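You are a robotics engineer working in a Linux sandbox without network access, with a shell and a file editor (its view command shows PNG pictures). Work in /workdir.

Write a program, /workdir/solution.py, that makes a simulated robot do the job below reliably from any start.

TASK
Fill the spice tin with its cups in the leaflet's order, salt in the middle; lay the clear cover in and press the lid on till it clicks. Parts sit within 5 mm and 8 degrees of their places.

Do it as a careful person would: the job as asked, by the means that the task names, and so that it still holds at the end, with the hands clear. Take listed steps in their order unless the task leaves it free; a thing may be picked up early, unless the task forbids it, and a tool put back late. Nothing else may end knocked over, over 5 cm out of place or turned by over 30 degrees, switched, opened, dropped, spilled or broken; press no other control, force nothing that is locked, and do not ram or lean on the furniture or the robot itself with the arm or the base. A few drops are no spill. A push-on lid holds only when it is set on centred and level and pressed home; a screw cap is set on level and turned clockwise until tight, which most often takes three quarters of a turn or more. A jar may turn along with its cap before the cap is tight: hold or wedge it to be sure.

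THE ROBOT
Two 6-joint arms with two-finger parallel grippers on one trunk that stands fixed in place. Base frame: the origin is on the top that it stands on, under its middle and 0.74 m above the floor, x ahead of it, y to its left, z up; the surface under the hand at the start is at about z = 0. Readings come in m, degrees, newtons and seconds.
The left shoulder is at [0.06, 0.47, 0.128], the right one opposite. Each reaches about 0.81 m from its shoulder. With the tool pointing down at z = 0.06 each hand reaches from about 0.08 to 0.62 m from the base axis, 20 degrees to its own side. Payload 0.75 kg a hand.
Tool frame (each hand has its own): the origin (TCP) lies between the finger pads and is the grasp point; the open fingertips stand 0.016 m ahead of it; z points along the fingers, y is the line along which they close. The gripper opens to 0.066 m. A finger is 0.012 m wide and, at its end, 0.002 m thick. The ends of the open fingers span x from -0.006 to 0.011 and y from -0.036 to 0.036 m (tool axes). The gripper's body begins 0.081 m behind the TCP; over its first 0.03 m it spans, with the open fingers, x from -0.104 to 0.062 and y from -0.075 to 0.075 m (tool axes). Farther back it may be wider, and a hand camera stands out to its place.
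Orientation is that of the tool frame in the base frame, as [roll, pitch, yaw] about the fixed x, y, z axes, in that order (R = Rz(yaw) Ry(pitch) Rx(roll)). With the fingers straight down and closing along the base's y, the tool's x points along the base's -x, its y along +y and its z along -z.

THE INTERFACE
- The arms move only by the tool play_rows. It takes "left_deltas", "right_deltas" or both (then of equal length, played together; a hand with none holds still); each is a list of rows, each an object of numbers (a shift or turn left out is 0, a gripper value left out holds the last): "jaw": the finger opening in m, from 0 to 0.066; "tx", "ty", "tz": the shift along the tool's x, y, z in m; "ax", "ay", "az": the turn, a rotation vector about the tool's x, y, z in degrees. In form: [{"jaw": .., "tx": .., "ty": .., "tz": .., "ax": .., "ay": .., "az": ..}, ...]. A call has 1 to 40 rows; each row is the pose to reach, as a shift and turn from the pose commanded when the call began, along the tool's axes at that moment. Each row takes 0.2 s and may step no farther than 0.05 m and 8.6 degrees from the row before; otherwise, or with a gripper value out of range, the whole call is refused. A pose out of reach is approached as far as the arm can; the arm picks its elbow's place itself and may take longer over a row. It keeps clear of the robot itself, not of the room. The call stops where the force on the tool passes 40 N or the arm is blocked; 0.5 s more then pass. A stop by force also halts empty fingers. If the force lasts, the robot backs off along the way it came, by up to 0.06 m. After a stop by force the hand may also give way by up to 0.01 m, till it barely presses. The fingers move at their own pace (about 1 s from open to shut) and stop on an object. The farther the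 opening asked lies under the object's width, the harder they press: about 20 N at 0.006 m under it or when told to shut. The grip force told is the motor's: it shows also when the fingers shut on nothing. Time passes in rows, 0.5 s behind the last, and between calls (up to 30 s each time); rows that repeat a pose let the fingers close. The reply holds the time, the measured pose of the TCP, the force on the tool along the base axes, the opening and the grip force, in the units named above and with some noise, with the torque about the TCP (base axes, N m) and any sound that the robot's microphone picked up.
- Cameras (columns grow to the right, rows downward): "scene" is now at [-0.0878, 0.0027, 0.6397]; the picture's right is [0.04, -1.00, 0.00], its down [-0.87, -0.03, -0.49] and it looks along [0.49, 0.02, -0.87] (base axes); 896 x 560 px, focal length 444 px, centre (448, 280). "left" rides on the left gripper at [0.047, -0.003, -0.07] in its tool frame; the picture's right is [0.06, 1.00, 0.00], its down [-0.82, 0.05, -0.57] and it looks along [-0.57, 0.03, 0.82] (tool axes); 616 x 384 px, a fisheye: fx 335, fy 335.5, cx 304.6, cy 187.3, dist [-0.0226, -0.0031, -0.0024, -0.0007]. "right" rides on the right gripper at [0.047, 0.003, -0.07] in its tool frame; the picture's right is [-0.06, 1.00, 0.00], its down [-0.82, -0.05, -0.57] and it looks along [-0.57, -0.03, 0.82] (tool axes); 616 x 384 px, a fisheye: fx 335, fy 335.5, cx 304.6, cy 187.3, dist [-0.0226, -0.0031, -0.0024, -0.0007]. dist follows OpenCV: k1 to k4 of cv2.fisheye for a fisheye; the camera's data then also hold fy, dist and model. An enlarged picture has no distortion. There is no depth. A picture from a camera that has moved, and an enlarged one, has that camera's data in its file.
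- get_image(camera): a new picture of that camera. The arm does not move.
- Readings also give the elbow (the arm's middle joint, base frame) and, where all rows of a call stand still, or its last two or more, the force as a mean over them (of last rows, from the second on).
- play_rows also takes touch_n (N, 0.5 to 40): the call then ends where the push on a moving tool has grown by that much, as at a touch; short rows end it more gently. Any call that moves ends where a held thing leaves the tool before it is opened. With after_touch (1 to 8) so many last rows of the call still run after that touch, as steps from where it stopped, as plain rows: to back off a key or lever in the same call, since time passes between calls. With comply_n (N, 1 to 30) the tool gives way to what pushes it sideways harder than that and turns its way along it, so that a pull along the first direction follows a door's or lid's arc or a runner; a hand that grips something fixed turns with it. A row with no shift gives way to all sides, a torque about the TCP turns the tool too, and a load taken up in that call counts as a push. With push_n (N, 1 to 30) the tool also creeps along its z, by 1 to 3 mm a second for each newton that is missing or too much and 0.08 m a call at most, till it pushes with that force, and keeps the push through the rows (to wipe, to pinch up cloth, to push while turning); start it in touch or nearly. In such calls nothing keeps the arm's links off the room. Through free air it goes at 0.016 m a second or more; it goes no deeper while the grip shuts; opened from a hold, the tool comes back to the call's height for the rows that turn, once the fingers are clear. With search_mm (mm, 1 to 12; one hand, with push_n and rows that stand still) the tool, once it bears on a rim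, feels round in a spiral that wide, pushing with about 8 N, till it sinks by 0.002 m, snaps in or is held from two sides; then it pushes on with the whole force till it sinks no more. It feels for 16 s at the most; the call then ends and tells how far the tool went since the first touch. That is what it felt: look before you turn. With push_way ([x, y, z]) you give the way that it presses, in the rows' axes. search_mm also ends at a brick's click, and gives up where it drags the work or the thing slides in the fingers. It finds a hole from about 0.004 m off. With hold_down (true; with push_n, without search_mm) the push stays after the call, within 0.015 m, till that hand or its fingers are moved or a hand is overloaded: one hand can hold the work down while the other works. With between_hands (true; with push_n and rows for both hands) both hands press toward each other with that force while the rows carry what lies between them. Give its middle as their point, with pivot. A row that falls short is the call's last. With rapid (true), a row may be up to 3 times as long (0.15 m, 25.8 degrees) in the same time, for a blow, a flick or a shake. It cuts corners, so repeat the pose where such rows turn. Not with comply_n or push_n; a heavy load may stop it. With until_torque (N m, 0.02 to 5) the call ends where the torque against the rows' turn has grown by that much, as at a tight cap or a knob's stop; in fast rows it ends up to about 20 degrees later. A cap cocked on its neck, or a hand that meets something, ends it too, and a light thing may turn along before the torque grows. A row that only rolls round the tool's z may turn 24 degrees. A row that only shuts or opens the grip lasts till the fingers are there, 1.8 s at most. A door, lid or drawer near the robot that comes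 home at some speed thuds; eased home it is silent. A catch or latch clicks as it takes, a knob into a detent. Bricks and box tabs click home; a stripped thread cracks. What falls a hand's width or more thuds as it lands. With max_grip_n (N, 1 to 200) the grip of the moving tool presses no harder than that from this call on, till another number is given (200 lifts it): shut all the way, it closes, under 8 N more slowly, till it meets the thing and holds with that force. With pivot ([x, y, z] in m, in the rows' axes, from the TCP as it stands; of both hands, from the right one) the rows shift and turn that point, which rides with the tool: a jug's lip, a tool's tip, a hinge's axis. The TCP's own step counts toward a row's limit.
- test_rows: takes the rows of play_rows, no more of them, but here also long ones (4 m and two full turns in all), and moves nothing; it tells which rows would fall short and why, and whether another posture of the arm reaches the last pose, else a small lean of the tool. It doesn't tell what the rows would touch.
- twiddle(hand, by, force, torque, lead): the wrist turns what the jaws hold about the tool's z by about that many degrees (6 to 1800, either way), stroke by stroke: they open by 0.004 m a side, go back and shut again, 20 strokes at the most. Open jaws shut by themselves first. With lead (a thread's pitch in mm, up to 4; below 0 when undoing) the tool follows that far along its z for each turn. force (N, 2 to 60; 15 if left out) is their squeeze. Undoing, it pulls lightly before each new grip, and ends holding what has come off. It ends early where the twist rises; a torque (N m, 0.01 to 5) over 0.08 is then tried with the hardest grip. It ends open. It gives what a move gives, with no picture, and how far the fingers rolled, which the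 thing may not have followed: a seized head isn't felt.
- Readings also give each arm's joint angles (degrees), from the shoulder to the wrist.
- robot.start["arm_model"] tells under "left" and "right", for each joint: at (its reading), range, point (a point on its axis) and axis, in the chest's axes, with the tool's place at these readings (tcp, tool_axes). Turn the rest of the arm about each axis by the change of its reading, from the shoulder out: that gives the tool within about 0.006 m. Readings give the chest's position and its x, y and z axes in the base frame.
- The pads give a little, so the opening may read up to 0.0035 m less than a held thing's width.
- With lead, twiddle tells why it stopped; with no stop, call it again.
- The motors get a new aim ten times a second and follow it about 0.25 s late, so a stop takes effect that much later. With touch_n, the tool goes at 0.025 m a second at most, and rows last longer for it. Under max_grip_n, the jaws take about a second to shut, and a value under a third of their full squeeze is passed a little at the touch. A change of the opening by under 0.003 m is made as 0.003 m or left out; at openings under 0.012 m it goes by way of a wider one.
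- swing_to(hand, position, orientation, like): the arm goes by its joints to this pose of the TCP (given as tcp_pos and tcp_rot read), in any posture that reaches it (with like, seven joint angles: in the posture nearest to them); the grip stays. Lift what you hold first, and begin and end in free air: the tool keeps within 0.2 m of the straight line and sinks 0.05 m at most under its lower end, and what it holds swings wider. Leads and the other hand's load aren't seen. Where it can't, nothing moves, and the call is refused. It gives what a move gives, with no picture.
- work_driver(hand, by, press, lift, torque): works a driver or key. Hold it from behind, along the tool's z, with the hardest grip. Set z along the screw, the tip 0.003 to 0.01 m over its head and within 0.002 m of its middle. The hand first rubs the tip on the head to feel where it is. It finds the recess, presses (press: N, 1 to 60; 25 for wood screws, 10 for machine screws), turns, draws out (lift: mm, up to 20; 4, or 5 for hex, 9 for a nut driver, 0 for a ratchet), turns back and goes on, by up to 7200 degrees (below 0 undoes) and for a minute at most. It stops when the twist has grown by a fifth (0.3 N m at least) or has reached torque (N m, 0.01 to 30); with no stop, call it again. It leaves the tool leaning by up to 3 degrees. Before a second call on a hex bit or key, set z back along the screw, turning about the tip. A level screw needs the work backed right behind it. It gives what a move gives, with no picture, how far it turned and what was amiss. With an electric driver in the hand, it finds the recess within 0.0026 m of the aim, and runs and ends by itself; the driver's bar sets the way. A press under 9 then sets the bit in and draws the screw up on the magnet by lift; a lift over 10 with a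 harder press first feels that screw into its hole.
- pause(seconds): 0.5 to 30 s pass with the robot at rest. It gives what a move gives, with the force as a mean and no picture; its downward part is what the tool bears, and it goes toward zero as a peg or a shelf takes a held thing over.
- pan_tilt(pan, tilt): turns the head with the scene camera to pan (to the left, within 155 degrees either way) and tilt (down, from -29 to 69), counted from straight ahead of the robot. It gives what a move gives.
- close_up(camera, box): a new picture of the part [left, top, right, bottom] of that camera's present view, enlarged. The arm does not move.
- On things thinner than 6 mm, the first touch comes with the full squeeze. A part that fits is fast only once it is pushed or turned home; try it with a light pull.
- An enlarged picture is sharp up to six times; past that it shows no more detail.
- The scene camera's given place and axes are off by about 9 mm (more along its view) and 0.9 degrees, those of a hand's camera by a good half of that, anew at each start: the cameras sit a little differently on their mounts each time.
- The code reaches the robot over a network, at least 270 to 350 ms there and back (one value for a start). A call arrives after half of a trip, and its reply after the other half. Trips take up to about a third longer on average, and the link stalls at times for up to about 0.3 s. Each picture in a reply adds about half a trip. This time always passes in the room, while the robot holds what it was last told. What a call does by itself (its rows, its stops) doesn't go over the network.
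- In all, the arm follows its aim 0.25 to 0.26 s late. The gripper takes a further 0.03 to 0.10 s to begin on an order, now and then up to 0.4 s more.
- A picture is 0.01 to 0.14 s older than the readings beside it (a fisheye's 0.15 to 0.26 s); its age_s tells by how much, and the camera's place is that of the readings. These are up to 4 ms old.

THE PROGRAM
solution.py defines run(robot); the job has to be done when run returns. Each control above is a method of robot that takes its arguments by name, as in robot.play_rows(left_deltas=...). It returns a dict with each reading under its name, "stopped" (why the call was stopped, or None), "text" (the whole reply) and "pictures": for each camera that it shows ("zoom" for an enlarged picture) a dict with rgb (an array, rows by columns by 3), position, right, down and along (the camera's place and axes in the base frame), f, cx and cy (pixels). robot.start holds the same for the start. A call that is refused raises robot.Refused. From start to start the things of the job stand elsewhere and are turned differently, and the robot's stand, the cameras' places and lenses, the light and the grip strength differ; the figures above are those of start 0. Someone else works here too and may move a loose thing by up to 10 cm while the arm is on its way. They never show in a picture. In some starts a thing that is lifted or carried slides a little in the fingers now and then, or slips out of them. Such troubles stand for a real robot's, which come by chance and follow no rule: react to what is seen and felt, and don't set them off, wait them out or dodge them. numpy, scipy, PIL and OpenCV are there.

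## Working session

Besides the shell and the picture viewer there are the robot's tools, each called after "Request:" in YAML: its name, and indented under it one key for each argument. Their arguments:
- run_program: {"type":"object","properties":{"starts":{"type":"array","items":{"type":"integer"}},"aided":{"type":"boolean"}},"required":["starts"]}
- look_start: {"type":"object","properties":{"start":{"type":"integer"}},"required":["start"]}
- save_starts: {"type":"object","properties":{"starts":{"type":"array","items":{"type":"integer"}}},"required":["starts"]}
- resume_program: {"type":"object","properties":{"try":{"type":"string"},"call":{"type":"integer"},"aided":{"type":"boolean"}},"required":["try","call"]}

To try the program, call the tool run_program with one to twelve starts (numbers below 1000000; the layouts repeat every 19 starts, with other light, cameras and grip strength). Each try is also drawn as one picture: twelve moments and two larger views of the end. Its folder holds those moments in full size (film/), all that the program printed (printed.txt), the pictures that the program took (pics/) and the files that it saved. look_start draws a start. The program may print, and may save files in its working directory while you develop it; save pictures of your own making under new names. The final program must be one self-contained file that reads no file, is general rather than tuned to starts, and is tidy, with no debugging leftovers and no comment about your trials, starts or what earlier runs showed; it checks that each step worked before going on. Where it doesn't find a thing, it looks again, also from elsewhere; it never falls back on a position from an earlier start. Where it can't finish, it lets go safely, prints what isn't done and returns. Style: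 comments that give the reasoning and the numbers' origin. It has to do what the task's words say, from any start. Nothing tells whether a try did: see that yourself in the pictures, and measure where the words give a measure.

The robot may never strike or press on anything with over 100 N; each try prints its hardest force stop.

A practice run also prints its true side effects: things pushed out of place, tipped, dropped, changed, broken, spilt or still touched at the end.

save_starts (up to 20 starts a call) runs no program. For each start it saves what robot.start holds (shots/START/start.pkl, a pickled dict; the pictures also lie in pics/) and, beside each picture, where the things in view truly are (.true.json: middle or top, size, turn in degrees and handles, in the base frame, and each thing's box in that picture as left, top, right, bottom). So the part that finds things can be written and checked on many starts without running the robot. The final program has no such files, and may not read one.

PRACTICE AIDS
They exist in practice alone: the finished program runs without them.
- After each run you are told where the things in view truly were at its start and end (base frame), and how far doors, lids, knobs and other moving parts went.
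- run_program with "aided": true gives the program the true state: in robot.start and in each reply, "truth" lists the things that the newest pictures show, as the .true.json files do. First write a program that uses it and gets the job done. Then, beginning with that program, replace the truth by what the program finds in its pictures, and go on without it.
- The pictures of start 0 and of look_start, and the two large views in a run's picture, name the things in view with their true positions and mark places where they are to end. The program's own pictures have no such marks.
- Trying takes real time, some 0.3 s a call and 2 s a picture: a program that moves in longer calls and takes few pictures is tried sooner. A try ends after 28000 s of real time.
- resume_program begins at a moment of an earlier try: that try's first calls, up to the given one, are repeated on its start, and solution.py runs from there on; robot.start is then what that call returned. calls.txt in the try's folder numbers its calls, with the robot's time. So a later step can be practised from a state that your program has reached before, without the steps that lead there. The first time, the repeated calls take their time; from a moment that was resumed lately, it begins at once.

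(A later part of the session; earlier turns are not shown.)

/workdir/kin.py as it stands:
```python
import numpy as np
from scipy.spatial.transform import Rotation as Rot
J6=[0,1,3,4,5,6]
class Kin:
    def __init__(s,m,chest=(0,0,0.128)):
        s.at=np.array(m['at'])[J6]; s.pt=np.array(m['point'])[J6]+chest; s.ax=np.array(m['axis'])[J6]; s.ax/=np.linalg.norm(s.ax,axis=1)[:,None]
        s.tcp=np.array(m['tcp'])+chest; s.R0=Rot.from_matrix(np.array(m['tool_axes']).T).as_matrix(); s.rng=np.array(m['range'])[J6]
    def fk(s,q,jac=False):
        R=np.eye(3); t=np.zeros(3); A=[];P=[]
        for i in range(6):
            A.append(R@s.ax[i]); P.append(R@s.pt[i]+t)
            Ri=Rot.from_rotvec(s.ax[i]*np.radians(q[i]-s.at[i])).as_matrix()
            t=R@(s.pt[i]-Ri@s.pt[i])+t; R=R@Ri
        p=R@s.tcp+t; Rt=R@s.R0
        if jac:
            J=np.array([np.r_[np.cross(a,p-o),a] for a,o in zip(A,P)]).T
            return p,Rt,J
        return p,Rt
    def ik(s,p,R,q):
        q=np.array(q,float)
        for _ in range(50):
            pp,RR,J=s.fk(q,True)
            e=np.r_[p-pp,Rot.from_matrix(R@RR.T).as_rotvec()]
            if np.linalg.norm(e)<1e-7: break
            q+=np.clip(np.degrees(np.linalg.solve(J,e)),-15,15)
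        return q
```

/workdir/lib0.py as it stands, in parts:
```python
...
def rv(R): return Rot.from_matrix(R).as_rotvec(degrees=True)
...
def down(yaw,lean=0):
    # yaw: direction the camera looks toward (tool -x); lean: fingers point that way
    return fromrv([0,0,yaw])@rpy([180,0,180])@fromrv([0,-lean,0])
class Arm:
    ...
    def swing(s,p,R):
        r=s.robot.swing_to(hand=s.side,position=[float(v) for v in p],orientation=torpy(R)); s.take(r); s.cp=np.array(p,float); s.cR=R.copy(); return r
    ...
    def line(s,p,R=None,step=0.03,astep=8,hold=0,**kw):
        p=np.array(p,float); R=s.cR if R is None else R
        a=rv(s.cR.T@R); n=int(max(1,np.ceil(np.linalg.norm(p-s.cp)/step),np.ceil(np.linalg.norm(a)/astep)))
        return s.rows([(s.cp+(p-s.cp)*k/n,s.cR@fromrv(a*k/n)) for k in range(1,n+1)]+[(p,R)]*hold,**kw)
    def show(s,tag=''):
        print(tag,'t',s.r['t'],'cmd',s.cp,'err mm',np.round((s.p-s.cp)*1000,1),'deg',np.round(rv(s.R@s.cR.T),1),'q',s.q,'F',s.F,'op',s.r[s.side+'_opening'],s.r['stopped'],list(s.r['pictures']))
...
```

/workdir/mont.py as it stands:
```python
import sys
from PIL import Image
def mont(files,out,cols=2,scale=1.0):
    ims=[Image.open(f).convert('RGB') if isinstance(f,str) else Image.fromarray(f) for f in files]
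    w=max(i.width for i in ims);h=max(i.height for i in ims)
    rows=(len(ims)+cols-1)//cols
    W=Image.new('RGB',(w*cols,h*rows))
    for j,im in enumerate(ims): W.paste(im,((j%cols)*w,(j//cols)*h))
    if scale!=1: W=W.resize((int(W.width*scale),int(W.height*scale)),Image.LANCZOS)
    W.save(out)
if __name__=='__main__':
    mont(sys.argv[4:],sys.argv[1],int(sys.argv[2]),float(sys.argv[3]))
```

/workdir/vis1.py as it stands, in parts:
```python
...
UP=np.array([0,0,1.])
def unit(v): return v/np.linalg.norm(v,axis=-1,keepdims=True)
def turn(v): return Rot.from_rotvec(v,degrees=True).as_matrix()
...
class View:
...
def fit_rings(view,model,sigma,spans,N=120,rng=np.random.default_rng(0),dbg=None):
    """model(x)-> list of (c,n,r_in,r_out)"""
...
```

Request:
run_program:
  starts: [9,17]
  aided: true

```text
start 9: the program ran to its end; ended at 202 s after 157 calls; force stops 0; side effects: none; picture: runs/007_start9/film.png
truly, at the start (base frame, m): round spice tin middle [0.32, -0.055, 0.043], turned -90.0 degrees; salt cup middle [0.213, -0.355, 0.031], turned -86.0 degrees; turmeric cup middle [0.237, 0.246, 0.031], turned 12.0 degrees; chilli cup middle [0.477, -0.055, 0.031], turned -90.0 degrees; oregano cup middle [0.161, -0.137, 0.019], turned 90.0 degrees; coriander cup middle [0.477, 0.033, 0.031], turned -90.0 degrees; peppercorn cup middle [0.161, 0.094, 0.019], turned 178.0 degrees; cumin cup middle [0.477, -0.143, 0.031], turned -90.0 degrees; clear cover middle [0.413, 0.177, 0.021], turned -90.0 degrees; spice tin lid middle [0.413, -0.287, 0.029], turned -90.0 degrees; dark wooden board middle [0.365, -0.055, 0.006], turned -90.0 degrees; spice tin leaflet middle [0.625, -0.055, 0.133], turned -90.0 degrees; red napkin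 middle [0.356, 0.435, 0.021], its own corners [[0.315, 0.456, 0.001], [0.341, 0.335, 0.003], [0.331, 0.495, 0.03], [0.366, 0.523, 0.001]], 20% lying open
truly, at the end (base frame, m): round spice tin middle [0.32, -0.055, 0.043], turned -90.0 degrees; salt cup middle [0.213, -0.355, 0.031], turned -86.0 degrees; turmeric cup middle [0.237, 0.246, 0.031], turned 12.0 degrees; chilli cup middle [0.477, -0.055, 0.031], turned -90.0 degrees; oregano cup middle [0.161, -0.137, 0.019], turned 90.0 degrees; coriander cup middle [0.477, 0.033, 0.031], turned -90.0 degrees; peppercorn cup middle [0.161, 0.094, 0.019], turned 178.0 degrees; cumin cup middle [0.477, -0.143, 0.031], turned -90.0 degrees; clear cover middle [0.413, 0.177, 0.021], turned -90.0 degrees; spice tin lid middle [0.413, -0.287, 0.029], turned -90.0 degrees; red napkin middle [0.356, 0.435, 0.021], its own corners [[0.315, 0.456, 0.001], [0.341, 0.335, 0.003], [0.331, 0.495, 0.03], [0.366, 0.523, 0.001]], 20% lying open
refused round spice tin 0 -20 it found no way there; nothing moved
refused peppercorn cup 0 25 it found no way there; nothing moved
refused peppercorn cup 0 35 it found no way there; nothing moved
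refused oregano cup 0 25 it found no way there; nothing moved
refused oregano cup 0 35 it found no way there; nothing moved

start 17: the program ran to its end; ended at 225 s after 166 calls; force stops 0; side effects: none; picture: runs/007_start17/film.png
truly, at the start (base frame, m): round spice tin middle [0.32, -0.055, 0.043], turned -90.0 degrees; salt cup middle [0.229, -0.359, 0.031], turned 87.0 degrees; turmeric cup middle [0.175, 0.045, 0.019], turned 143.0 degrees; chilli cup middle [0.477, -0.055, 0.031], turned -90.0 degrees; oregano cup middle [0.165, -0.095, 0.019], turned 11.0 degrees; coriander cup middle [0.477, 0.033, 0.031], turned -90.0 degrees; peppercorn cup middle [0.161, 0.148, 0.019], turned 65.0 degrees; cumin cup middle [0.477, -0.143, 0.031], turned -90.0 degrees; clear cover middle [0.333, 0.197, 0.021], turned 1.0 degrees; spice tin lid middle [0.413, -0.287, 0.029], turned -90.0 degrees; dark wooden board middle [0.365, -0.055, 0.006], turned -90.0 degrees; spice tin leaflet middle [0.632, -0.022, 0.133], turned -90.0 degrees; red napkin middle [0.356, 0.435, 0.021], its own corners [[0.315, 0.455, 0.001], [0.341, 0.335, 0.003], [0.331, 0.495, 0.03], [0.366, 0.523, 0.001]], 20% lying open
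truly, at the end (base frame, m): round spice tin middle [0.32, -0.055, 0.043], turned -90.0 degrees; salt cup middle [0.229, -0.359, 0.031], turned 87.0 degrees; turmeric cup middle [0.175, 0.045, 0.019], turned 143.0 degrees; chilli cup middle [0.477, -0.055, 0.031], turned -90.0 degrees; oregano cup middle [0.165, -0.095, 0.019], turned 11.0 degrees; coriander cup middle [0.477, 0.033, 0.031], turned -90.0 degrees; peppercorn cup middle [0.161, 0.148, 0.019], turned 65.0 degrees; cumin cup middle [0.477, -0.143, 0.031], turned -90.0 degrees; clear cover middle [0.333, 0.197, 0.021], turned 1.0 degrees; spice tin lid middle [0.413, -0.287, 0.029], turned -90.0 degrees; red napkin middle [0.356, 0.435, 0.021], its own corners [[0.315, 0.455, 0.001], [0.341, 0.335, 0.003], [0.331, 0.495, 0.03], [0.366, 0.523, 0.001]], 20% lying open; red tape gun middle [0.159, 0.716, 0.029], turned 10.0 degrees
refused round spice tin 0 -20 it found no way there; nothing moved
refused turmeric cup 0 0 it found no way there; nothing moved
refused turmeric cup 80 0 it found no way there; nothing moved
refused turmeric cup -80 0 it found no way there; nothing moved
refused turmeric cup 150 0 it found no way there; nothing moved
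refused turmeric cup -150 0 it found no way there; nothing moved
refused turmeric cup 0 20 it found no way there; nothing moved
refused turmeric cup 0 -20 it found no way there; nothing moved
refused turmeric cup 0 0 it found no way there; nothing moved
refused peppercorn cup 0 25 it found no way there; nothing moved
refused peppercorn cup 0 35 it found no way there; nothing moved
refused oregano cup 0 25 it found no way there; nothing moved
refused oregano cup 0 35 it found no way there; nothing moved
```

```bash
cd /workdir; cat > an4.py <<'EOF'
from vis1 import *; import pickle,sys,time
from kin import *
from scipy.optimize import least_squares
np.set_printoptions(precision=1,suppress=True,linewidth=200)
D=pickle.load(open(sys.argv[1]+'/log.pkl','rb')); T=D['T']
for side in ('right','left'):
    K=Kin(D['model'][side]); obs=[]
    log=[e for e in D['log'] if e['side']==side]
    def truecam(e,th,gm=None):
        q=e['q'][J6]; p0,R0,J=K.fk(q,True); dq=th[:6].copy()
        if len(th)>12:
            # gravity-like torques of a unit mass at hand
            com=p0+R0@np.array([-0.02,0,-0.11]); tq=np.array([J[3:,i]@np.cross(com-p0,[0,0,-1])+J[2,i]*-1 for i in range(6)])
            dq[[1,2,4]]+=th[12:15]*tq[[1,2,4]]
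        p1,R1=K.fk(q+dq); Rt=R1@R0.T@e['R']; pt=e['p']+p1-p0
        v=e['v']; lp=e['R'].T@(v.p-e['p']); lR=e['R'].T@v.R
        return pt+Rt@(lp+th[6:9]*1e-3), Rt@turn(th[9:12])@lR
    def seen(e,th,c):
        p,R=truecam(e,th); v=e['v']; return v.p+v.R@R.T@(c-p), v.R@R.T@UP
    th=np.zeros(12)
    for e in log: e['v']=View(e['pic'])
    for it in range(3):
        obs=[]
        for e in log:
            t=T[e['tag']]; c=np.r_[t['centre'][:2],t['foot_top_z'][1]]; rr=(0.0889,0.0915) if 'tin' in e['tag'] else (0.027,0.0285)
            if it==0 and 'tin' not in e['tag']: continue
            c0,n0=seen(e,th,c)
            model=lambda x:[(c0+x[:3],unit(n0+np.r_[x[3:5],0]),*rr)]
            x,per,C=fit_rings(e['v'],model,[.008]*3+[.06,.06],[50,20,8,3,2] if it<2 else [20,8,3,2])
            if C is None or per.mean()<0.45: continue
            cc,nn=model(x)[0][:2]; obs.append((e,c,cc,nn,C,per.mean()))
        def res(th,raw=False):
            out=[]
            for e,c,cc,nn,C,q in obs:
                c0,n0=seen(e,th,c); r=np.r_[cc-c0,(nn-n0)[:2]]
                out.append(r if raw else np.linalg.solve(np.linalg.cholesky(C+np.diag([.0007]*3+[.004]*2)**2),r))
            if raw: return np.array(out)
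            return np.r_[np.ravel(out),th/np.array([1,1,1,3,3,3,4,4,4,.5,.5,.5,3,3,10])[:len(th)]]
        th=least_squares(res,th,loss='soft_l1').x
    print(side,len(obs),len(log),np.round(th,2).tolist(),'rms',np.sqrt((res(th,True)**2).mean(0))*[1e3,1e3,1e3,57,57])
    th2=least_squares(res,np.r_[th,0,0,0],loss='soft_l1').x
    print(side,np.round(th2,2).tolist(),'rms',np.sqrt((res(th2,True)**2).mean(0))*[1e3,1e3,1e3,57,57])
    if len(sys.argv)>2:
      for (e,c,cc,nn,C,q),r in zip(obs,res(th2,True)):
        print(e['tag'][:6],np.round(e['q'][J6]).astype(int),r*[1e3,1e3,1e3,57,57],'%.2f'%q)
EOF
python3 an4.py runs/007_start9 v; python3 an4.py runs/007_start17
```

```text
right 26 26 [0.08, -0.67, 1.09, 1.04, -1.89, 2.59, -1.0, -0.79, -3.7, 0.16, -0.47, 0.06] rms [0.7 1.9 1.8 1.2 1.3]
right [0.07, -0.91, 1.45, 1.05, -2.14, 2.49, -1.25, -0.78, -4.85, 0.16, -0.35, 0.06, 0.55, -0.37, -3.25] rms [0.7 2.  1.7 1.2 1.3]
round  [58 30 53  0 99  0] [1.2 3.1 0.9 1.8 1.8] 0.62
round  [ 58  30  54   0  99 -80] [-0.7  0.6  0.9 -0.4 -0.8] 0.67
round  [58 30 54  0 98 80] [-0.4  0.8  1.  -0.4 -0.2] 0.53
round  [  58   30   54    0   98 -150] [-0.8  0.6  1.1 -0.3  0.1] 0.61
round  [ 58  29  54   0  98 150] [0.1 1.  1.  0.5 0.6] 0.51
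round  [58  4 93  0 65  0] [-1.5 -0.7  0.5 -1.2 -0.5] 0.64
round  [58 28 62  0 92  0] [0.8 2.2 1.1 1.2 1.5] 0.61
salt c [ 37 -30 133   0  77   0] [ 0.3  0.5  0.9  0.4 -0.5] 0.92
salt c [ 37 -30 134   0  77 -80] [ 0.9 -0.2 -1.   4.3 -3.4] 0.89
salt c [ 37 -30 134   0  77  80] [ 0.2  0.9  0.5 -0.  -0.4] 0.89
salt c [  37  -30  134    0   77 -150] [ 0.8 -0.2  4.6 -1.2 -3.5] 0.77
salt c [ 37 -30 134   0  77 150] [ 0.3  0.4 -0.4  0.5 -0.5] 0.84
salt c [ 37 -55 147   0  68   0] [ 0.2  0.3 -0.6 -0.9 -2.1] 0.70
salt c [ 37  -9 118   0  91   0] [ 0.3  0.9  1.2  1.9 -0.1] 1.05
salt c [ 37 -28 138   0  71   0] [-0.4 -0.2  1.3  0.8 -0.1] 0.97
chilli [45 21 80  0 55  0] [ 0.8  2.1 -2.   0.1  0.3] 0.93
chilli [45 14 97  0 37  0] [ 0.7  1.2 -1.2  0.2  0.5] 0.93
oregan [ 73   1 106   0  75   0] [ 0.3 -2.9 -0.9 -0.4  0.4] 1.04
oregan [ 73   1 106   0  75 -80] [-0.1 -3.2 -2.9  0.1 -2. ] 0.89
oregan [ 73   1 106   0  75  79] [ 0.3 -3.2 -0.9 -0.9  0.8] 1.00
oregan [  73    1  106    0   75 -150] [ 0.3 -3.7  0.8  1.8  2.2] 0.78
oregan [ 73   1 106   0  75 150] [ 0.3 -3.6 -1.7 -0.8 -0.6] 0.90
oregan [ 73 -19 128   0  52   0] [ 1.  -2.4 -3.3  0.4 -0.5] 0.92
oregan [ 73  21  80   0 100   0] [ 0.5 -1.8 -2.5 -1.1 -0.6] 0.96
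oregan [ 73   3 109   0  70   0] [ 0.6 -3.3 -0.3  0.6 -0.4] 1.08
cumin  [38 15 89  0 57  0] [ 0.5  2.  -1.1 -0.3  0.1] 0.92
left 20 20 [-0.04, 0.16, -0.12, 0.59, 0.09, -1.53, 0.54, 1.1, -2.7, 0.01, -0.18, 0.03] rms [0.4 0.3 0.7 0.9 1. ]
left [-0.04, -0.03, -0.03, 0.59, 0.15, -1.53, 0.55, 1.09, -2.03, 0.0, -0.21, 0.03, 0.27, -0.43, 1.77] rms [0.4 0.3 0.7 0.9 1. ]
round  [64 16 77  0 64  0] [ 0.1 -0.   0.3  0.1 -0.1] 0.70
round  [64  6 96  0 46  0] [ 0.2 -0.2  0.  -0.  -0.3] 0.67
turmer [ 52 -11 118   0  73   0] [-0.3  0.1  0.5 -0.4  0. ] 1.17
turmer [ 52 -11 118   0  74  80] [-0.1  0.   0.1  1.   0.4] 1.18
turmer [ 52 -11 118   0  74 -80] [ 0.2  1.   2.1 -3.4  4.1] 1.02
turmer [ 52 -11 118   0  74 150] [-0.1 -0.2 -0.5  0.5  0.6] 1.23
turmer [  52  -11  118    0   74 -150] [ 0.3 -0.2  0.  -0.1  0.5] 1.24
turmer [ 52 -31 137   0  56   0] [ 0.  -0.1 -0.2  0.4 -0.5] 0.96
turmer [52  8 98  0 95  0] [ 0.3 -0.2  0.4  0.2  0. ] 1.23
turmer [ 52  -9 122   0  68   0] [-0.   0.1  1.2 -0.2  0.1] 1.17
corian [46 24 76  0 57  0] [-0.8 -0.3 -0.2 -0.2  0.6] 0.88
corian [46 16 93  0 38  0] [-0.9 -0.6 -0.2  0.1  0.1] 0.72
pepper [75  9 96  0 77  0] [ 0.7 -0.3 -0.9  0.7  0.9] 0.91
pepper [75  9 96  0 77 80] [ 0.4  0.4 -0.1  0.5  1.2] 1.11
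pepper [ 75   8  96   0  77 -80] [-0.2  0.1 -0.7  0.8 -0.5] 0.93
pepper [ 75   8  96   0  77 150] [ 0.2  0.2 -0.3  0.2 -0. ] 1.14
pepper [  75    8   96    0   77 -150] [-0.1  0.2 -0.7  0.8 -0.3] 1.01
pepper [ 75 -11 121   0  52   0] [ 0.4 -0.4 -0.5 -0.   0.5] 1.10
pepper [ 75  30  66   0 106   0] [ 0.3  0.3  0.2  0.1 -0.2] 1.02
pepper [ 75  10 100   0  72   0] [0.3 0.  0.7 0.2 0.2] 0.96
right 26 26 [0.9, 0.43, 0.13, -2.16, -0.87, -2.16, -2.67, 1.06, -3.9, -0.53, -0.97, -0.07] rms [0.5 0.5 0.9 0.5 0.8]
right [0.9, 0.88, 0.54, -2.17, -0.89, -2.09, -2.57, 1.09, -4.93, -0.53, -0.94, -0.07, -0.64, -1.47, -1.09] rms [0.4 0.5 0.8 0.6 0.7]
left 20 20 [-1.54, -0.53, 0.06, 4.39, 0.58, -1.17, 2.85, 0.19, 4.54, 0.18, -0.71, 0.02] rms [0.4 0.3 1.1 0.4 0.8]
left [-1.55, -1.41, 0.56, 4.4, 0.38, -1.17, 2.42, 0.17, 5.05, 0.18, -0.56, 0.02, 1.49, -0.88, 0.81] rms [0.4 0.3 0.8 0.4 0.7]
```

```bash
cd /workdir; cat lib0.py kin.py > solution.py; cat >> solution.py <<'EOF'
def run(robot):
    log=[]
    L=Arm(robot,'left',log); A=Arm(robot,'right',log)
    L.swing([0.3,0.45,0.3],down(0))
    A.swing([0.3,-0.2,0.15],down(60))
    def test(p,R):
        d=A.cR.T@(np.array(p)-A.cp); a=rv(A.cR.T@R)
        return robot.test_rows(right_deltas=[dict(zip(['tx','ty','tz','ax','ay','az'],[float(v) for v in (*d,*a)]))])['text']
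    for z in (0.05,0.15):
      for x,y in [(0.06,-0.16),(0.06,-0.12),(0.12,-0.08),(0.14,-0.03),(0.14,0.0),(0.175,0.0),(0.175,0.045),(0.2,0.045),(0.23,0.045),(0.26,0.045),(0.22,0.055),(0.16,-0.005),(0.16,0.03),(0.15,-0.38),(0.2,-0.42)]:
        print(z,x,y,[test([x,y,z],down(yaw))[:150] for yaw in (80,-10)])
    for p in ([0.175,0.045,0.15],[0.2,0.045,0.15],[0.175,0.0,0.15]):
        try: A.swing(p,down(77)); A.show()
        except robot.Refused as e: print(p,e)
    A.line([0.175,0.045,0.15],down(77)); A.show(); print(A.r['text'][-300:])
EOF
```

```text
(no output)
```

Request:
run_program:
  starts: [17]
  aided: true

```text
start 17: the program ran to its end; ended at 32 s after 66 calls; force stops 0; side effects: none; picture: runs/008_start17/film.png
truly, at the start (base frame, m): round spice tin middle [0.32, -0.055, 0.043], turned -90.0 degrees; salt cup middle [0.229, -0.359, 0.031], turned 87.0 degrees; turmeric cup middle [0.175, 0.045, 0.019], turned 143.0 degrees; chilli cup middle [0.477, -0.055, 0.031], turned -90.0 degrees; oregano cup middle [0.165, -0.095, 0.019], turned 11.0 degrees; coriander cup middle [0.477, 0.033, 0.031], turned -90.0 degrees; peppercorn cup middle [0.161, 0.148, 0.019], turned 65.0 degrees; cumin cup middle [0.477, -0.143, 0.031], turned -90.0 degrees; clear cover middle [0.333, 0.197, 0.021], turned 1.0 degrees; spice tin lid middle [0.413, -0.287, 0.029], turned -90.0 degrees; dark wooden board middle [0.365, -0.055, 0.006], turned -90.0 degrees; spice tin leaflet middle [0.632, -0.022, 0.133], turned -90.0 degrees; red napkin middle [0.356, 0.435, 0.021], its own corners [[0.315, 0.455, 0.001], [0.341, 0.335, 0.003], [0.331, 0.495, 0.03], [0.366, 0.523, 0.001]], 20% lying open
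truly, at the end (base frame, m): round spice tin middle [0.32, -0.055, 0.043], turned -90.0 degrees; salt cup middle [0.229, -0.359, 0.031], turned 87.0 degrees; turmeric cup middle [0.175, 0.045, 0.019], turned 143.0 degrees; chilli cup middle [0.477, -0.055, 0.031], turned -90.0 degrees; oregano cup middle [0.165, -0.095, 0.019], turned 11.0 degrees; coriander cup middle [0.477, 0.033, 0.031], turned -90.0 degrees; peppercorn cup middle [0.161, 0.148, 0.019], turned 65.0 degrees; cumin cup middle [0.477, -0.143, 0.031], turned -90.0 degrees; clear cover middle [0.333, 0.197, 0.021], turned 1.0 degrees; spice tin lid middle [0.413, -0.287, 0.029], turned -90.0 degrees; dark wooden board middle [0.365, -0.055, 0.006], turned -90.0 degrees; red napkin middle [0.356, 0.435, 0.021], its own corners [[0.315, 0.455, 0.001], [0.341, 0.335, 0.003], [0.331, 0.495, 0.03], [0.366, 0.523, 0.001]], 20% lying open; red tape gun middle [0.159, 0.716, 0.029], turned 10.0 degrees
t's body; short by 0.037 m and 3.0 degrees; no clear posture reaches the last po", "right hand would fall short: row 1 (row 1: the arm would meet the robot's body; short by 0.038 m and 11.0 degrees; no clear posture reaches the last p"]
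0.15 0.175 0.0 ['every row is in reach', 'every row is in reach']
0.15 0.175 0.045 ["right hand would fall short: row 1 (row 1: the arm would meet the robot's body; short by 0.007 m and 1.0 degrees; no clear posture reaches the last po", "right hand would fall short: row 1 (row 1: the arm would meet the robot's body; short by 0.009 m and 2.0 degrees; no clear posture reaches the last po"]
0.15 0.2 0.045 ['every row is in reach', 'every row is in reach']
0.15 0.23 0.045 ['every row is in reach', 'every row is in reach']
0.15 0.26 0.045 ['every row is in reach', 'every row is in reach']
0.15 0.22 0.055 ['every row is in reach', 'every row is in reach']
0.15 0.16 -0.005 ["right hand would fall short: row 1 (row 1: the arm would meet the robot's body; short by 0.01 m and 1.0 degrees; no clear posture reaches the last pos", "right hand would fall short: row 1 (row 1: the arm would meet the robot's body; short by 0.012 m and 4.0 degrees; no clear posture reaches the last po"]
0.15 0.16 0.03 ["right hand would fall short: row 1 (row 1: the arm would meet the robot's body; short by 0.022 m and 2.0 degrees; no clear posture reaches the last po", "right hand would fall short: row 1 (row 1: the arm would meet the robot's body; short by 0.024 m and 6.0 degrees; no clear posture reaches the last po"]
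0.15 0.15 -0.38 ['every row is in reach', 'every row is in reach']
0.15 0.2 -0.42 ['every row is in reach', 'every row is in reach']
[0.175, 0.045, 0.15] it found no way there; nothing moved
 t 28.9 cmd [0.2   0.045 0.15 ] err mm [-0.6 -1.7 -8.2] deg [-1.   0.3  0.4] q [74.8 39.3  0.  47.1  0.1 94.7 -2.6] F [-2.2 -4.7 -1.6] op 0.0659 None []
 t 30.4 cmd [0.175 0.    0.15 ] err mm [  1.   -0.5 -17.1] deg [-2.1  0.6  0.2] q [76.1 27.9  0.  68.4  0.1 85.9 -1.1] F [0.7 4.  0.1] op 0.0659 None []
 t 31.6 cmd [0.175 0.045 0.15 ] err mm [  0.5 -27.3  -7.2] deg [-0.8  0.3  0.1] q [76.6 30.7  0.  61.8  0.1 88.4 -0.5] F [-0.2 -4.7 -1.1] op 0.0659 None []
r as the arm can: row 2 (row 2: the arm would meet the robot's body; short by 0.024 m and 0.0 degrees)
right joints allow a turn about the tool's z of: [170.0, -170.0]
chest position: [-0.0, 0.0002, 0.1281]
chest axes: [[1.0, 0.0, 0.0], [0.0, 1.0, 0.0], [0.0, 0.0, 1.0]]
head pan, tilt: [-12.9, 60.8]
```

```bash
cd /workdir; cat $(ls -d runs/* | tail -1)/printed.txt | sed 's/right hand would fall short: row 1 (row 1://g; s/right hand//g' | cut -c1-230
```

```text
0.05 0.06 -0.16 [" the arm would meet the robot's body; short by 0.077 m and 5.0 degrees; no clear posture reaches the last po", " the arm would meet the robot's body; short by 0.077 m and 21.0 degrees; no clear posture reaches th
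0.05 0.06 -0.12 [" the arm would meet the robot's body; short by 0.086 m and 6.0 degrees; no clear posture reaches the last po", " the arm would meet the robot's body; short by 0.086 m and 22.0 degrees; no clear posture reaches th
0.05 0.12 -0.08 [" the arm would meet the robot's body; short by 0.035 m and 3.0 degrees; no clear posture reaches the last po", " the arm would meet the robot's body; short by 0.036 m and 11.0 degrees; no clear posture reaches th
0.05 0.14 -0.03 [" the arm would meet the robot's body; short by 0.029 m and 2.0 degrees; no clear posture reaches the last po", " the arm would meet the robot's body; short by 0.03 m and 8.0 degrees; no clear posture reaches the 
0.05 0.14 0.0 [" the arm would meet the robot's body; short by 0.038 m and 3.0 degrees; no clear posture reaches the last po", " the arm would meet the robot's body; short by 0.041 m and 11.0 degrees; no clear posture reaches the 
0.05 0.175 0.0 ['every row is in reach', 'every row is in reach']
0.05 0.175 0.045 [" the arm would meet the robot's body; short by 0.008 m and 1.0 degrees; no clear posture reaches the last po", " the arm would meet the robot's body; short by 0.01 m and 2.0 degrees; no clear posture reaches the
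0.05 0.2 0.045 ['every row is in reach', 'every row is in reach']
0.05 0.23 0.045 ['every row is in reach', 'every row is in reach']
0.05 0.26 0.045 ['every row is in reach', 'every row is in reach']
0.05 0.22 0.055 ['every row is in reach', 'every row is in reach']
0.05 0.16 -0.005 [" the arm would meet the robot's body; short by 0.011 m and 1.0 degrees; no clear posture reaches the last po", " the arm would meet the robot's body; short by 0.014 m and 4.0 degrees; no clear posture reaches th
0.05 0.16 0.03 [" the arm would meet the robot's body; short by 0.024 m and 2.0 degrees; no clear posture reaches the last po", " the arm would meet the robot's body; short by 0.026 m and 6.0 degrees; no clear posture reaches the 
0.05 0.15 -0.38 [" the arm would meet the robot's body; short by 0.022 m and 2.0 degrees; no clear posture reaches the last po", " the arm would meet the robot's body; short by 0.037 m and 11.0 degrees; no clear posture reaches th
0.05 0.2 -0.42 [" the arm would meet the robot's body; short by 0.028 m and 2.0 degrees; no clear posture reaches the last po", 'every row is in reach']
0.15 0.06 -0.16 [" the arm would meet the robot's body; short by 0.071 m and 6.0 degrees; no clear posture reaches the last po", " the arm would meet the robot's body; short by 0.072 m and 21.0 degrees; no clear posture reaches th
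0.15 0.06 -0.12 [" the arm would meet the robot's body; short by 0.08 m and 6.0 degrees; no clear posture reaches the last pos", " the arm would meet the robot's body; short by 0.08 m and 22.0 degrees; no clear posture reaches the
0.15 0.12 -0.08 [" the arm would meet the robot's body; short by 0.032 m and 3.0 degrees; no clear posture reaches the last po", " the arm would meet the robot's body; short by 0.033 m and 11.0 degrees; no clear posture reaches th
0.15 0.14 -0.03 [" the arm would meet the robot's body; short by 0.025 m and 2.0 degrees; no clear posture reaches the last po", " the arm would meet the robot's body; short by 0.027 m and 8.0 degrees; no clear posture reaches the
0.15 0.14 0.0 [" the arm would meet the robot's body; short by 0.037 m and 3.0 degrees; no clear posture reaches the last po", " the arm would meet the robot's body; short by 0.038 m and 11.0 degrees; no clear posture reaches the 
0.15 0.175 0.0 ['every row is in reach', 'every row is in reach']
0.15 0.175 0.045 [" the arm would meet the robot's body; short by 0.007 m and 1.0 degrees; no clear posture reaches the last po", " the arm would meet the robot's body; short by 0.009 m and 2.0 degrees; no clear posture reaches th
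0.15 0.2 0.045 ['every row is in reach', 'every row is in reach']
0.15 0.23 0.045 ['every row is in reach', 'every row is in reach']
0.15 0.26 0.045 ['every row is in reach', 'every row is in reach']
0.15 0.22 0.055 ['every row is in reach', 'every row is in reach']
0.15 0.16 -0.005 [" the arm would meet the robot's body; short by 0.01 m and 1.0 degrees; no clear posture reaches the last pos", " the arm would meet the robot's body; short by 0.012 m and 4.0 degrees; no clear posture reaches th
0.15 0.16 0.03 [" the arm would meet the robot's body; short by 0.022 m and 2.0 degrees; no clear posture reaches the last po", " the arm would meet the robot's body; short by 0.024 m and 6.0 degrees; no clear posture reaches the 
0.15 0.15 -0.38 ['every row is in reach', 'every row is in reach']
0.15 0.2 -0.42 ['every row is in reach', 'every row is in reach']
[0.175, 0.045, 0.15] it found no way there; nothing moved
 t 28.9 cmd [0.2   0.045 0.15 ] err mm [-0.6 -1.7 -8.2] deg [-1.   0.3  0.4] q [74.8 39.3  0.  47.1  0.1 94.7 -2.6] F [-2.2 -4.7 -1.6] op 0.0659 None []
 t 30.4 cmd [0.175 0.    0.15 ] err mm [  1.   -0.5 -17.1] deg [-2.1  0.6  0.2] q [76.1 27.9  0.  68.4  0.1 85.9 -1.1] F [0.7 4.  0.1] op 0.0659 None []
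 t 31.6 cmd [0.175 0.045 0.15 ] err mm [  0.5 -27.3  -7.2] deg [-0.8  0.3  0.1] q [76.6 30.7  0.  61.8  0.1 88.4 -0.5] F [-0.2 -4.7 -1.1] op 0.0659 None []
r as the arm can: row 2 (row 2: the arm would meet the robot's body; short by 0.024 m and 0.0 degrees)
right joints allow a turn about the tool's z of: [170.0, -170.0]
chest position: [-0.0, 0.0002, 0.1281]
chest axes: [[1.0, 0.0, 0.0], [0.0, 1.0, 0.0], [0.0, 0.0, 1.0]]
head pan, tilt: [-12.9, 60.8]
```

```bash
cd /workdir; cat lib0.py > solution.py; cat >> solution.py <<'EOF'
def proj(p, X):
    d=np.array(X)-p['position']
    return np.array([p['cx']+p['f']*(d@p['right'])/(d@p['along']), p['cy']+p['f']*(d@p['down'])/(d@p['along'])])
def run(robot):
    log=[]
    L=Arm(robot,'left',log); A=Arm(robot,'right',log)
    A.swing([0.26,-0.58,0.25],down(-29))
    L.swing([0.26,0.58,0.25],down(29))
    robot.pan_tilt(pan=0,tilt=52)
    r=robot.get_image(camera='scene'); p=r['pictures']['scene']
    def zoom(pts):
        U=np.array([proj(p,x) for x in pts]); return robot.close_up(camera='scene',box=[float(v) for v in (*U.min(0),*U.max(0))])
    for x0,x1 in ((0.0,0.28),(0.22,0.56)):
        for y0,y1 in ((-0.5,0.05),(-0.05,0.5)):
            zoom([(x,y,0.04) for x in (x0,x1) for y in (y0,y1)])
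    zoom([(x,y,z) for x,z in ((0.43,0),(0.62,0.2)) for y in (-0.28,0.26)])
    if abs(robot.start['left_tcp_pos'][0]-0.2973)<1e-3:
        cam=p['position']; c=np.array([0.25,-0.1,0.25]); v=c-cam; v/=np.linalg.norm(v)
        z=np.cross(v,[0,0,1.]); z=-z/np.linalg.norm(z); w=np.cross(z,v)
        for R in (np.array([-v,np.cross(z,-v),z]).T,np.array([w,np.cross(z,w),z]).T):
            try: A.swing(c,R)
            except robot.Refused as e: print(e); continue
            A.show(); r=zoom([c+z*a+w*b for a in (-0.2,0.04) for b in (-0.11,0.11)])
            log.append(dict(p=A.p,R=A.R,pic=r['pictures']['zoom']))
        pickle.dump(log,open('log.pkl','wb'))
EOF
```

```text
(no output)
```

Request:
run_program:
  starts: [0,1,2,3]
  aided: true

```text
start 0: the program ran to its end; ended at 17 s after 13 calls; force stops 0; side effects: none; picture: runs/009_start0/film.png
truly, at the start (base frame, m): round spice tin middle [0.32, -0.005, 0.043], turned -90.0 degrees; salt cup middle [0.186, -0.249, 0.025], turned 154.0 degrees; turmeric cup middle [0.223, 0.32, 0.031], turned 165.0 degrees; chilli cup middle [0.477, -0.005, 0.031], turned -90.0 degrees; oregano cup middle [0.196, -0.156, 0.027], turned 119.0 degrees; coriander cup middle [0.477, 0.083, 0.031], turned -90.0 degrees; peppercorn cup middle [0.198, 0.157, 0.027], turned 71.0 degrees; cumin cup middle [0.465, -0.084, 0.031], turned -13.0 degrees; clear cover middle [0.429, 0.279, 0.021], turned -90.0 degrees; spice tin lid middle [0.413, -0.237, 0.029], turned -90.0 degrees; dark wooden board middle [0.365, -0.005, 0.006], turned -90.0 degrees; spice tin leaflet middle [0.625, -0.005, 0.133], turned -90.0 degrees; red napkin middle [0.356, 0.485, 0.021], its own corners [[0.315, 0.506, 0.001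], [0.341, 0.385, 0.003], [0.331, 0.545, 0.03], [0.366, 0.573, 0.001]], 20% lying open
truly, at the end (base frame, m): round spice tin middle [0.32, -0.005, 0.043], turned -90.0 degrees; salt cup middle [0.186, -0.249, 0.025], turned 154.0 degrees; turmeric cup middle [0.223, 0.32, 0.031], turned 165.0 degrees; chilli cup middle [0.477, -0.005, 0.031], turned -90.0 degrees; oregano cup middle [0.196, -0.156, 0.027], turned 119.0 degrees; coriander cup middle [0.477, 0.083, 0.031], turned -90.0 degrees; peppercorn cup middle [0.198, 0.157, 0.027], turned 71.0 degrees; cumin cup middle [0.465, -0.084, 0.031], turned -13.0 degrees; clear cover middle [0.429, 0.279, 0.021], turned -90.0 degrees; spice tin lid middle [0.413, -0.237, 0.029], turned -90.0 degrees; red napkin middle [0.356, 0.485, 0.021], its own corners [[0.315, 0.506, 0.001], [0.341, 0.385, 0.003], [0.331, 0.545, 0.03], [0.366, 0.573, 0.001]], 20% lying open; dark wooden board middle [0.365, -0.005, 0.006], turned -90.0 degrees; red tape gun middle [0.159, 0.766, 0.029], turned 10.0 degrees; spice tin leaflet middle [0.625, -0.005, 0.133], turned -90.0 degrees
 t 13.8 cmd [ 0.25 -0.1   0.25] err mm [ 1.   0.  -1.6] deg [-0.3 -0.1  0.2] q [ 53.2 -13.8   0.  141.7 149.1  41.9 -16.8] F [1.1 0.3 1.1] op 0.0659 None []
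 t 16.5 cmd [ 0.25 -0.1   0.25] err mm [ 0.2 -0.2 -4.3] deg [-0.6  0.5  0. ] q [  53.5  -13.8    0.   141.9  149.6   41.5 -106.7] F [0.  0.3 0.8] op 0.0659 None []

start 1: the program ran to its end; ended at 9 s after 9 calls; force stops 0; side effects: none; picture: runs/009_start1/film.png
truly, at the start (base frame, m): round spice tin middle [0.22, -0.005, 0.043], turned -90.0 degrees; salt cup middle [0.061, -0.161, 0.019], turned 135.0 degrees; turmeric cup middle [0.135, 0.282, 0.031], turned 87.0 degrees; chilli cup middle [0.377, -0.005, 0.031], turned -90.0 degrees; oregano cup middle [0.095, -0.303, 0.027], turned -176.0 degrees; coriander cup middle [0.377, 0.083, 0.031], turned -90.0 degrees; peppercorn cup middle [0.064, 0.153, 0.019], turned 12.0 degrees; cumin cup middle [0.377, -0.093, 0.031], turned -90.0 degrees; clear cover middle [0.313, 0.227, 0.021], turned -90.0 degrees; spice tin lid middle [0.277, -0.298, 0.029], turned -92.0 degrees; dark wooden board middle [0.265, -0.005, 0.006], turned -90.0 degrees; red napkin middle [0.256, 0.485, 0.021], its own corners [[0.215, 0.505, 0.001], [0.241, 0.385, 0.003], [0.231, 0.545, 0.03], [0.266, 0.573, 0.001]], 20% lying open; spice tin leaflet middle [0.525, -0.005, 0.133], turned -90.0 degrees
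truly, at the end (base frame, m): round spice tin middle [0.22, -0.005, 0.043], turned -90.0 degrees; salt cup middle [0.061, -0.161, 0.019], turned 135.0 degrees; turmeric cup middle [0.135, 0.282, 0.031], turned 87.0 degrees; chilli cup middle [0.377, -0.005, 0.031], turned -90.0 degrees; oregano cup middle [0.095, -0.303, 0.027], turned -176.0 degrees; coriander cup middle [0.377, 0.083, 0.031], turned -90.0 degrees; peppercorn cup middle [0.064, 0.153, 0.019], turned 12.0 degrees; cumin cup middle [0.377, -0.093, 0.031], turned -90.0 degrees; clear cover middle [0.313, 0.227, 0.021], turned -90.0 degrees; spice tin lid middle [0.277, -0.298, 0.029], turned -92.0 degrees; red napkin middle [0.256, 0.485, 0.021], its own corners [[0.215, 0.505, 0.001], [0.241, 0.385, 0.003], [0.231, 0.545, 0.03], [0.266, 0.573, 0.001]], 20% lying open; red tape gun middle [0.059, 0.766, 0.029], turned 10.0 degrees

start 2: the program ran to its end; ended at 9 s after 9 calls; force stops 0; side effects: none; picture: runs/009_start2/film.png
truly, at the start (base frame, m): round spice tin middle [0.32, 0.045, 0.043], turned -90.0 degrees; salt cup middle [0.171, -0.2, 0.019], turned 16.0 degrees; turmeric cup middle [0.192, 0.328, 0.026], turned 36.0 degrees; chilli cup middle [0.474, 0.032, 0.031], turned 85.0 degrees; oregano cup middle [0.216, -0.112, 0.031], turned 53.0 degrees; coriander cup middle [0.477, 0.133, 0.031], turned -90.0 degrees; peppercorn cup middle [0.233, 0.22, 0.031], turned -14.0 degrees; cumin cup middle [0.477, -0.043, 0.031], turned -90.0 degrees; clear cover middle [0.413, 0.277, 0.021], turned -90.0 degrees; spice tin lid middle [0.413, -0.187, 0.029], turned -90.0 degrees; red napkin middle [0.356, 0.535, 0.021], its own corners [[0.315, 0.555,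 0.001], [0.341, 0.435, 0.003], [0.331, 0.595, 0.03], [0.366, 0.623, 0.001]], 20% lying open; dark wooden board middle [0.365, 0.045, 0.006], turned -90.0 degrees
truly, at the end (base frame, m): round spice tin middle [0.32, 0.045, 0.043], turned -90.0 degrees; salt cup middle [0.171, -0.2, 0.019], turned 16.0 degrees; turmeric cup middle [0.192, 0.328, 0.026], turned 36.0 degrees; chilli cup middle [0.474, 0.032, 0.031], turned 85.0 degrees; oregano cup middle [0.216, -0.112, 0.031], turned 53.0 degrees; coriander cup middle [0.477, 0.133, 0.031], turned -90.0 degrees; peppercorn cup middle [0.233, 0.22, 0.031], turned -14.0 degrees; cumin cup middle [0.477, -0.043, 0.031], turned -90.0 degrees; clear cover middle [0.413, 0.277, 0.021], turned -90.0 degrees; spice tin lid middle [0.413, -0.187, 0.029], turned -90.0 degrees; red napkin middle [0.356, 0.535, 0.021], its own corners [[0.315, 0.555, 0.001], [0.341, 0.435, 0.003], [0.331, 0.595, 0.03], [0.366, 0.623, 0.001]], 20% lying open; red tape gun middle [0.159, 0.816, 0.029], turned 10.0 degrees

start 3: the program ran to its end; ended at 10 s after 9 calls; force stops 0; side effects: none; picture: runs/009_start3/film.png
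truly, at the start (base frame, m): round spice tin middle [0.32, -0.055, 0.043], turned -90.0 degrees; salt cup middle [0.172, -0.336, 0.019], turned 89.0 degrees; turmeric cup middle [0.163, 0.196, 0.019], turned 29.0 degrees; chilli cup middle [0.477, -0.055, 0.031], turned -90.0 degrees; oregano cup middle [0.22, -0.212, 0.031], turned 122.0 degrees; coriander cup middle [0.477, 0.033, 0.031], turned -90.0 degrees; peppercorn cup middle [0.163, 0.084, 0.019], turned 121.0 degrees; cumin cup middle [0.477, -0.143, 0.031], turned -90.0 degrees; clear cover middle [0.374, 0.21, 0.021], turned -171.0 degrees; spice tin lid middle [0.413, -0.287, 0.029], turned -90.0 degrees; dark wooden board middle [0.365, -0.055, 0.006], turned -90.0 degrees; spice tin leaflet middle [0.629, -0.069, 0.133], turned -90.0 degrees; red napkin middle [0.356, 0.435, 0.021], its own corners [[0.315, 0.455, 0.001], [0.341, 0.335, 0.003], [0.331, 0.495, 0.03], [0.366, 0.523, 0.001]], 20% lying open
truly, at the end (base frame, m): round spice tin middle [0.32, -0.055, 0.043], turned -90.0 degrees; salt cup middle [0.172, -0.336, 0.019], turned 89.0 degrees; turmeric cup middle [0.163, 0.196, 0.019], turned 29.0 degrees; chilli cup middle [0.477, -0.055, 0.031], turned -90.0 degrees; oregano cup middle [0.22, -0.212, 0.031], turned 122.0 degrees; coriander cup middle [0.477, 0.033, 0.031], turned -90.0 degrees; peppercorn cup middle [0.163, 0.084, 0.019], turned 121.0 degrees; cumin cup middle [0.477, -0.143, 0.031], turned -90.0 degrees; clear cover middle [0.374, 0.21, 0.021], turned -171.0 degrees; spice tin lid middle [0.413, -0.287, 0.029], turned -90.0 degrees; red tape gun middle [0.159, 0.716, 0.029], turned 10.0 degrees; red napkin middle [0.356, 0.435, 0.021], its own corners [[0.315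, 0.455, 0.001], [0.341, 0.335, 0.003], [0.331, 0.495, 0.03], [0.366, 0.523, 0.001]], 20% lying open
```

```bash
cd /workdir; cat > an5.py <<'EOF'
from vis1 import *; import pickle
from mont import mont
log=pickle.load(open('runs/009_start0/log.pkl','rb')); ims=[]
for e in log:
    v=View(e['pic']); im=(255*(v.rgb/255.)**0.55).astype(np.uint8); ims.append(im)
    print(v.f[0]/((e['p']-v.p)@v.R[:,2])/1000,'px/mm',v.proj(e['p']))
mont(ims,'pics/a.png',2,1)
EOF
python3 an5.py
```

```text
2.010540308382005 px/mm [264.78248433 234.27860826]
2.004238220262602 px/mm [264.55805269 238.93880031]
```

View /workdir/pics/a.png

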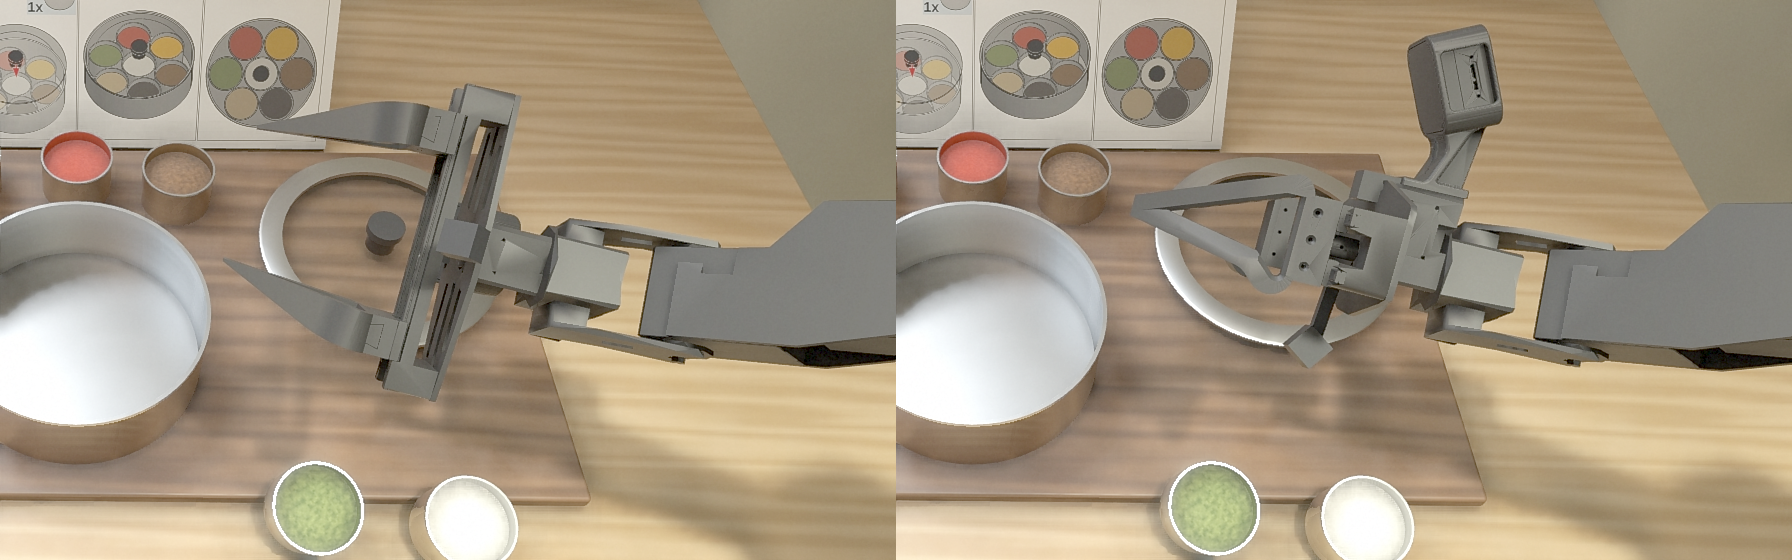

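```bash
cd /workdir
cat > an6.py <<'EOF'
from vis1 import *; import pickle
from mont import mont
np.set_printoptions(precision=1,suppress=True,linewidth=200)
TH={(9,'right'):[-1.1, -0.79, -4.3, 0.16, -0.4, 0.06],(9,'left'):[0.54, 1.1, -2.4, 0.01, -0.19, 0.03],(17,'right'):[-2.6, 1.07, -4.4, -0.53, -0.95, -0.07],(17,'left'):[2.6, 0.18, 4.8, 0.18, -0.63, 0.02]}
ims=[]
for (st,side),th in TH.items():
    D=pickle.load(open(f'runs/007_start{st}/log.pkl','rb')); log=[e for e in D['log'] if e['side']==side]
    g=np.percentile([e['pic']['rgb'].mean(-1) for e in log],80,axis=0).astype(np.float32)
    v=View(log[0]['pic']); e=log[0]
    lp=np.mean([e['R'].T@(View(e['pic']).p-e['p']) for e in log],0); lR=Rot.from_matrix([e['R'].T@View(e['pic']).R for e in log]).mean().as_matrix()
    print(st,side,'mount',np.round(lp,4).tolist(),np.round(lR.T,4).tolist())
    p=lp+np.array(th[:3])*1e-3; R=turn(th[3:])@lR; v.p=p; v.R=R
    # rectify on planes y=+-0.033
    row=[]
    for sy in (-1,1):
        x,z=np.meshgrid(np.arange(-0.025,0.025,1e-4),np.arange(0.025,-0.02,-1e-4))
        U=v.proj(np.stack([x,np.full_like(x,sy*0.033),z],-1)).astype(np.float32)
        r=cv2.remap(g,U[...,0],U[...,1],cv2.INTER_CUBIC); r=np.clip(255*(np.clip(r,0,255)/200)**0.6,0,255).astype(np.uint8); r=np.dstack([r]*3)
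        r[::50,::3]=(255,0,0); r[::3,::50]=(255,0,0); r[250]=(0,255,0); r[:,250]=(0,255,0); ims.append(r)
mont(ims,'pics/a.png',4,0.7)
EOF
python3 an6.py
```

```text
9 right mount [0.0472, 0.0028, -0.0707] [[-0.0615, 0.9981, 0.0007], [-0.8167, -0.0499, -0.5748], [-0.5737, -0.0359, 0.8183]]
9 left mount [0.0473, -0.0027, -0.0699] [[0.0581, 0.9983, 0.0003], [-0.8165, 0.0477, -0.5753], [-0.5744, 0.0332, 0.8179]]
17 right mount [0.0473, 0.0028, -0.0705] [[-0.0599, 0.9982, -0.0003], [-0.8164, -0.0492, -0.5753], [-0.5743, -0.0342, 0.8179]]
17 left mount [0.0474, -0.0028, -0.07] [[0.0596, 0.9982, -0.0001], [-0.817, 0.0487, -0.5746], [-0.5736, 0.0343, 0.8184]]
```

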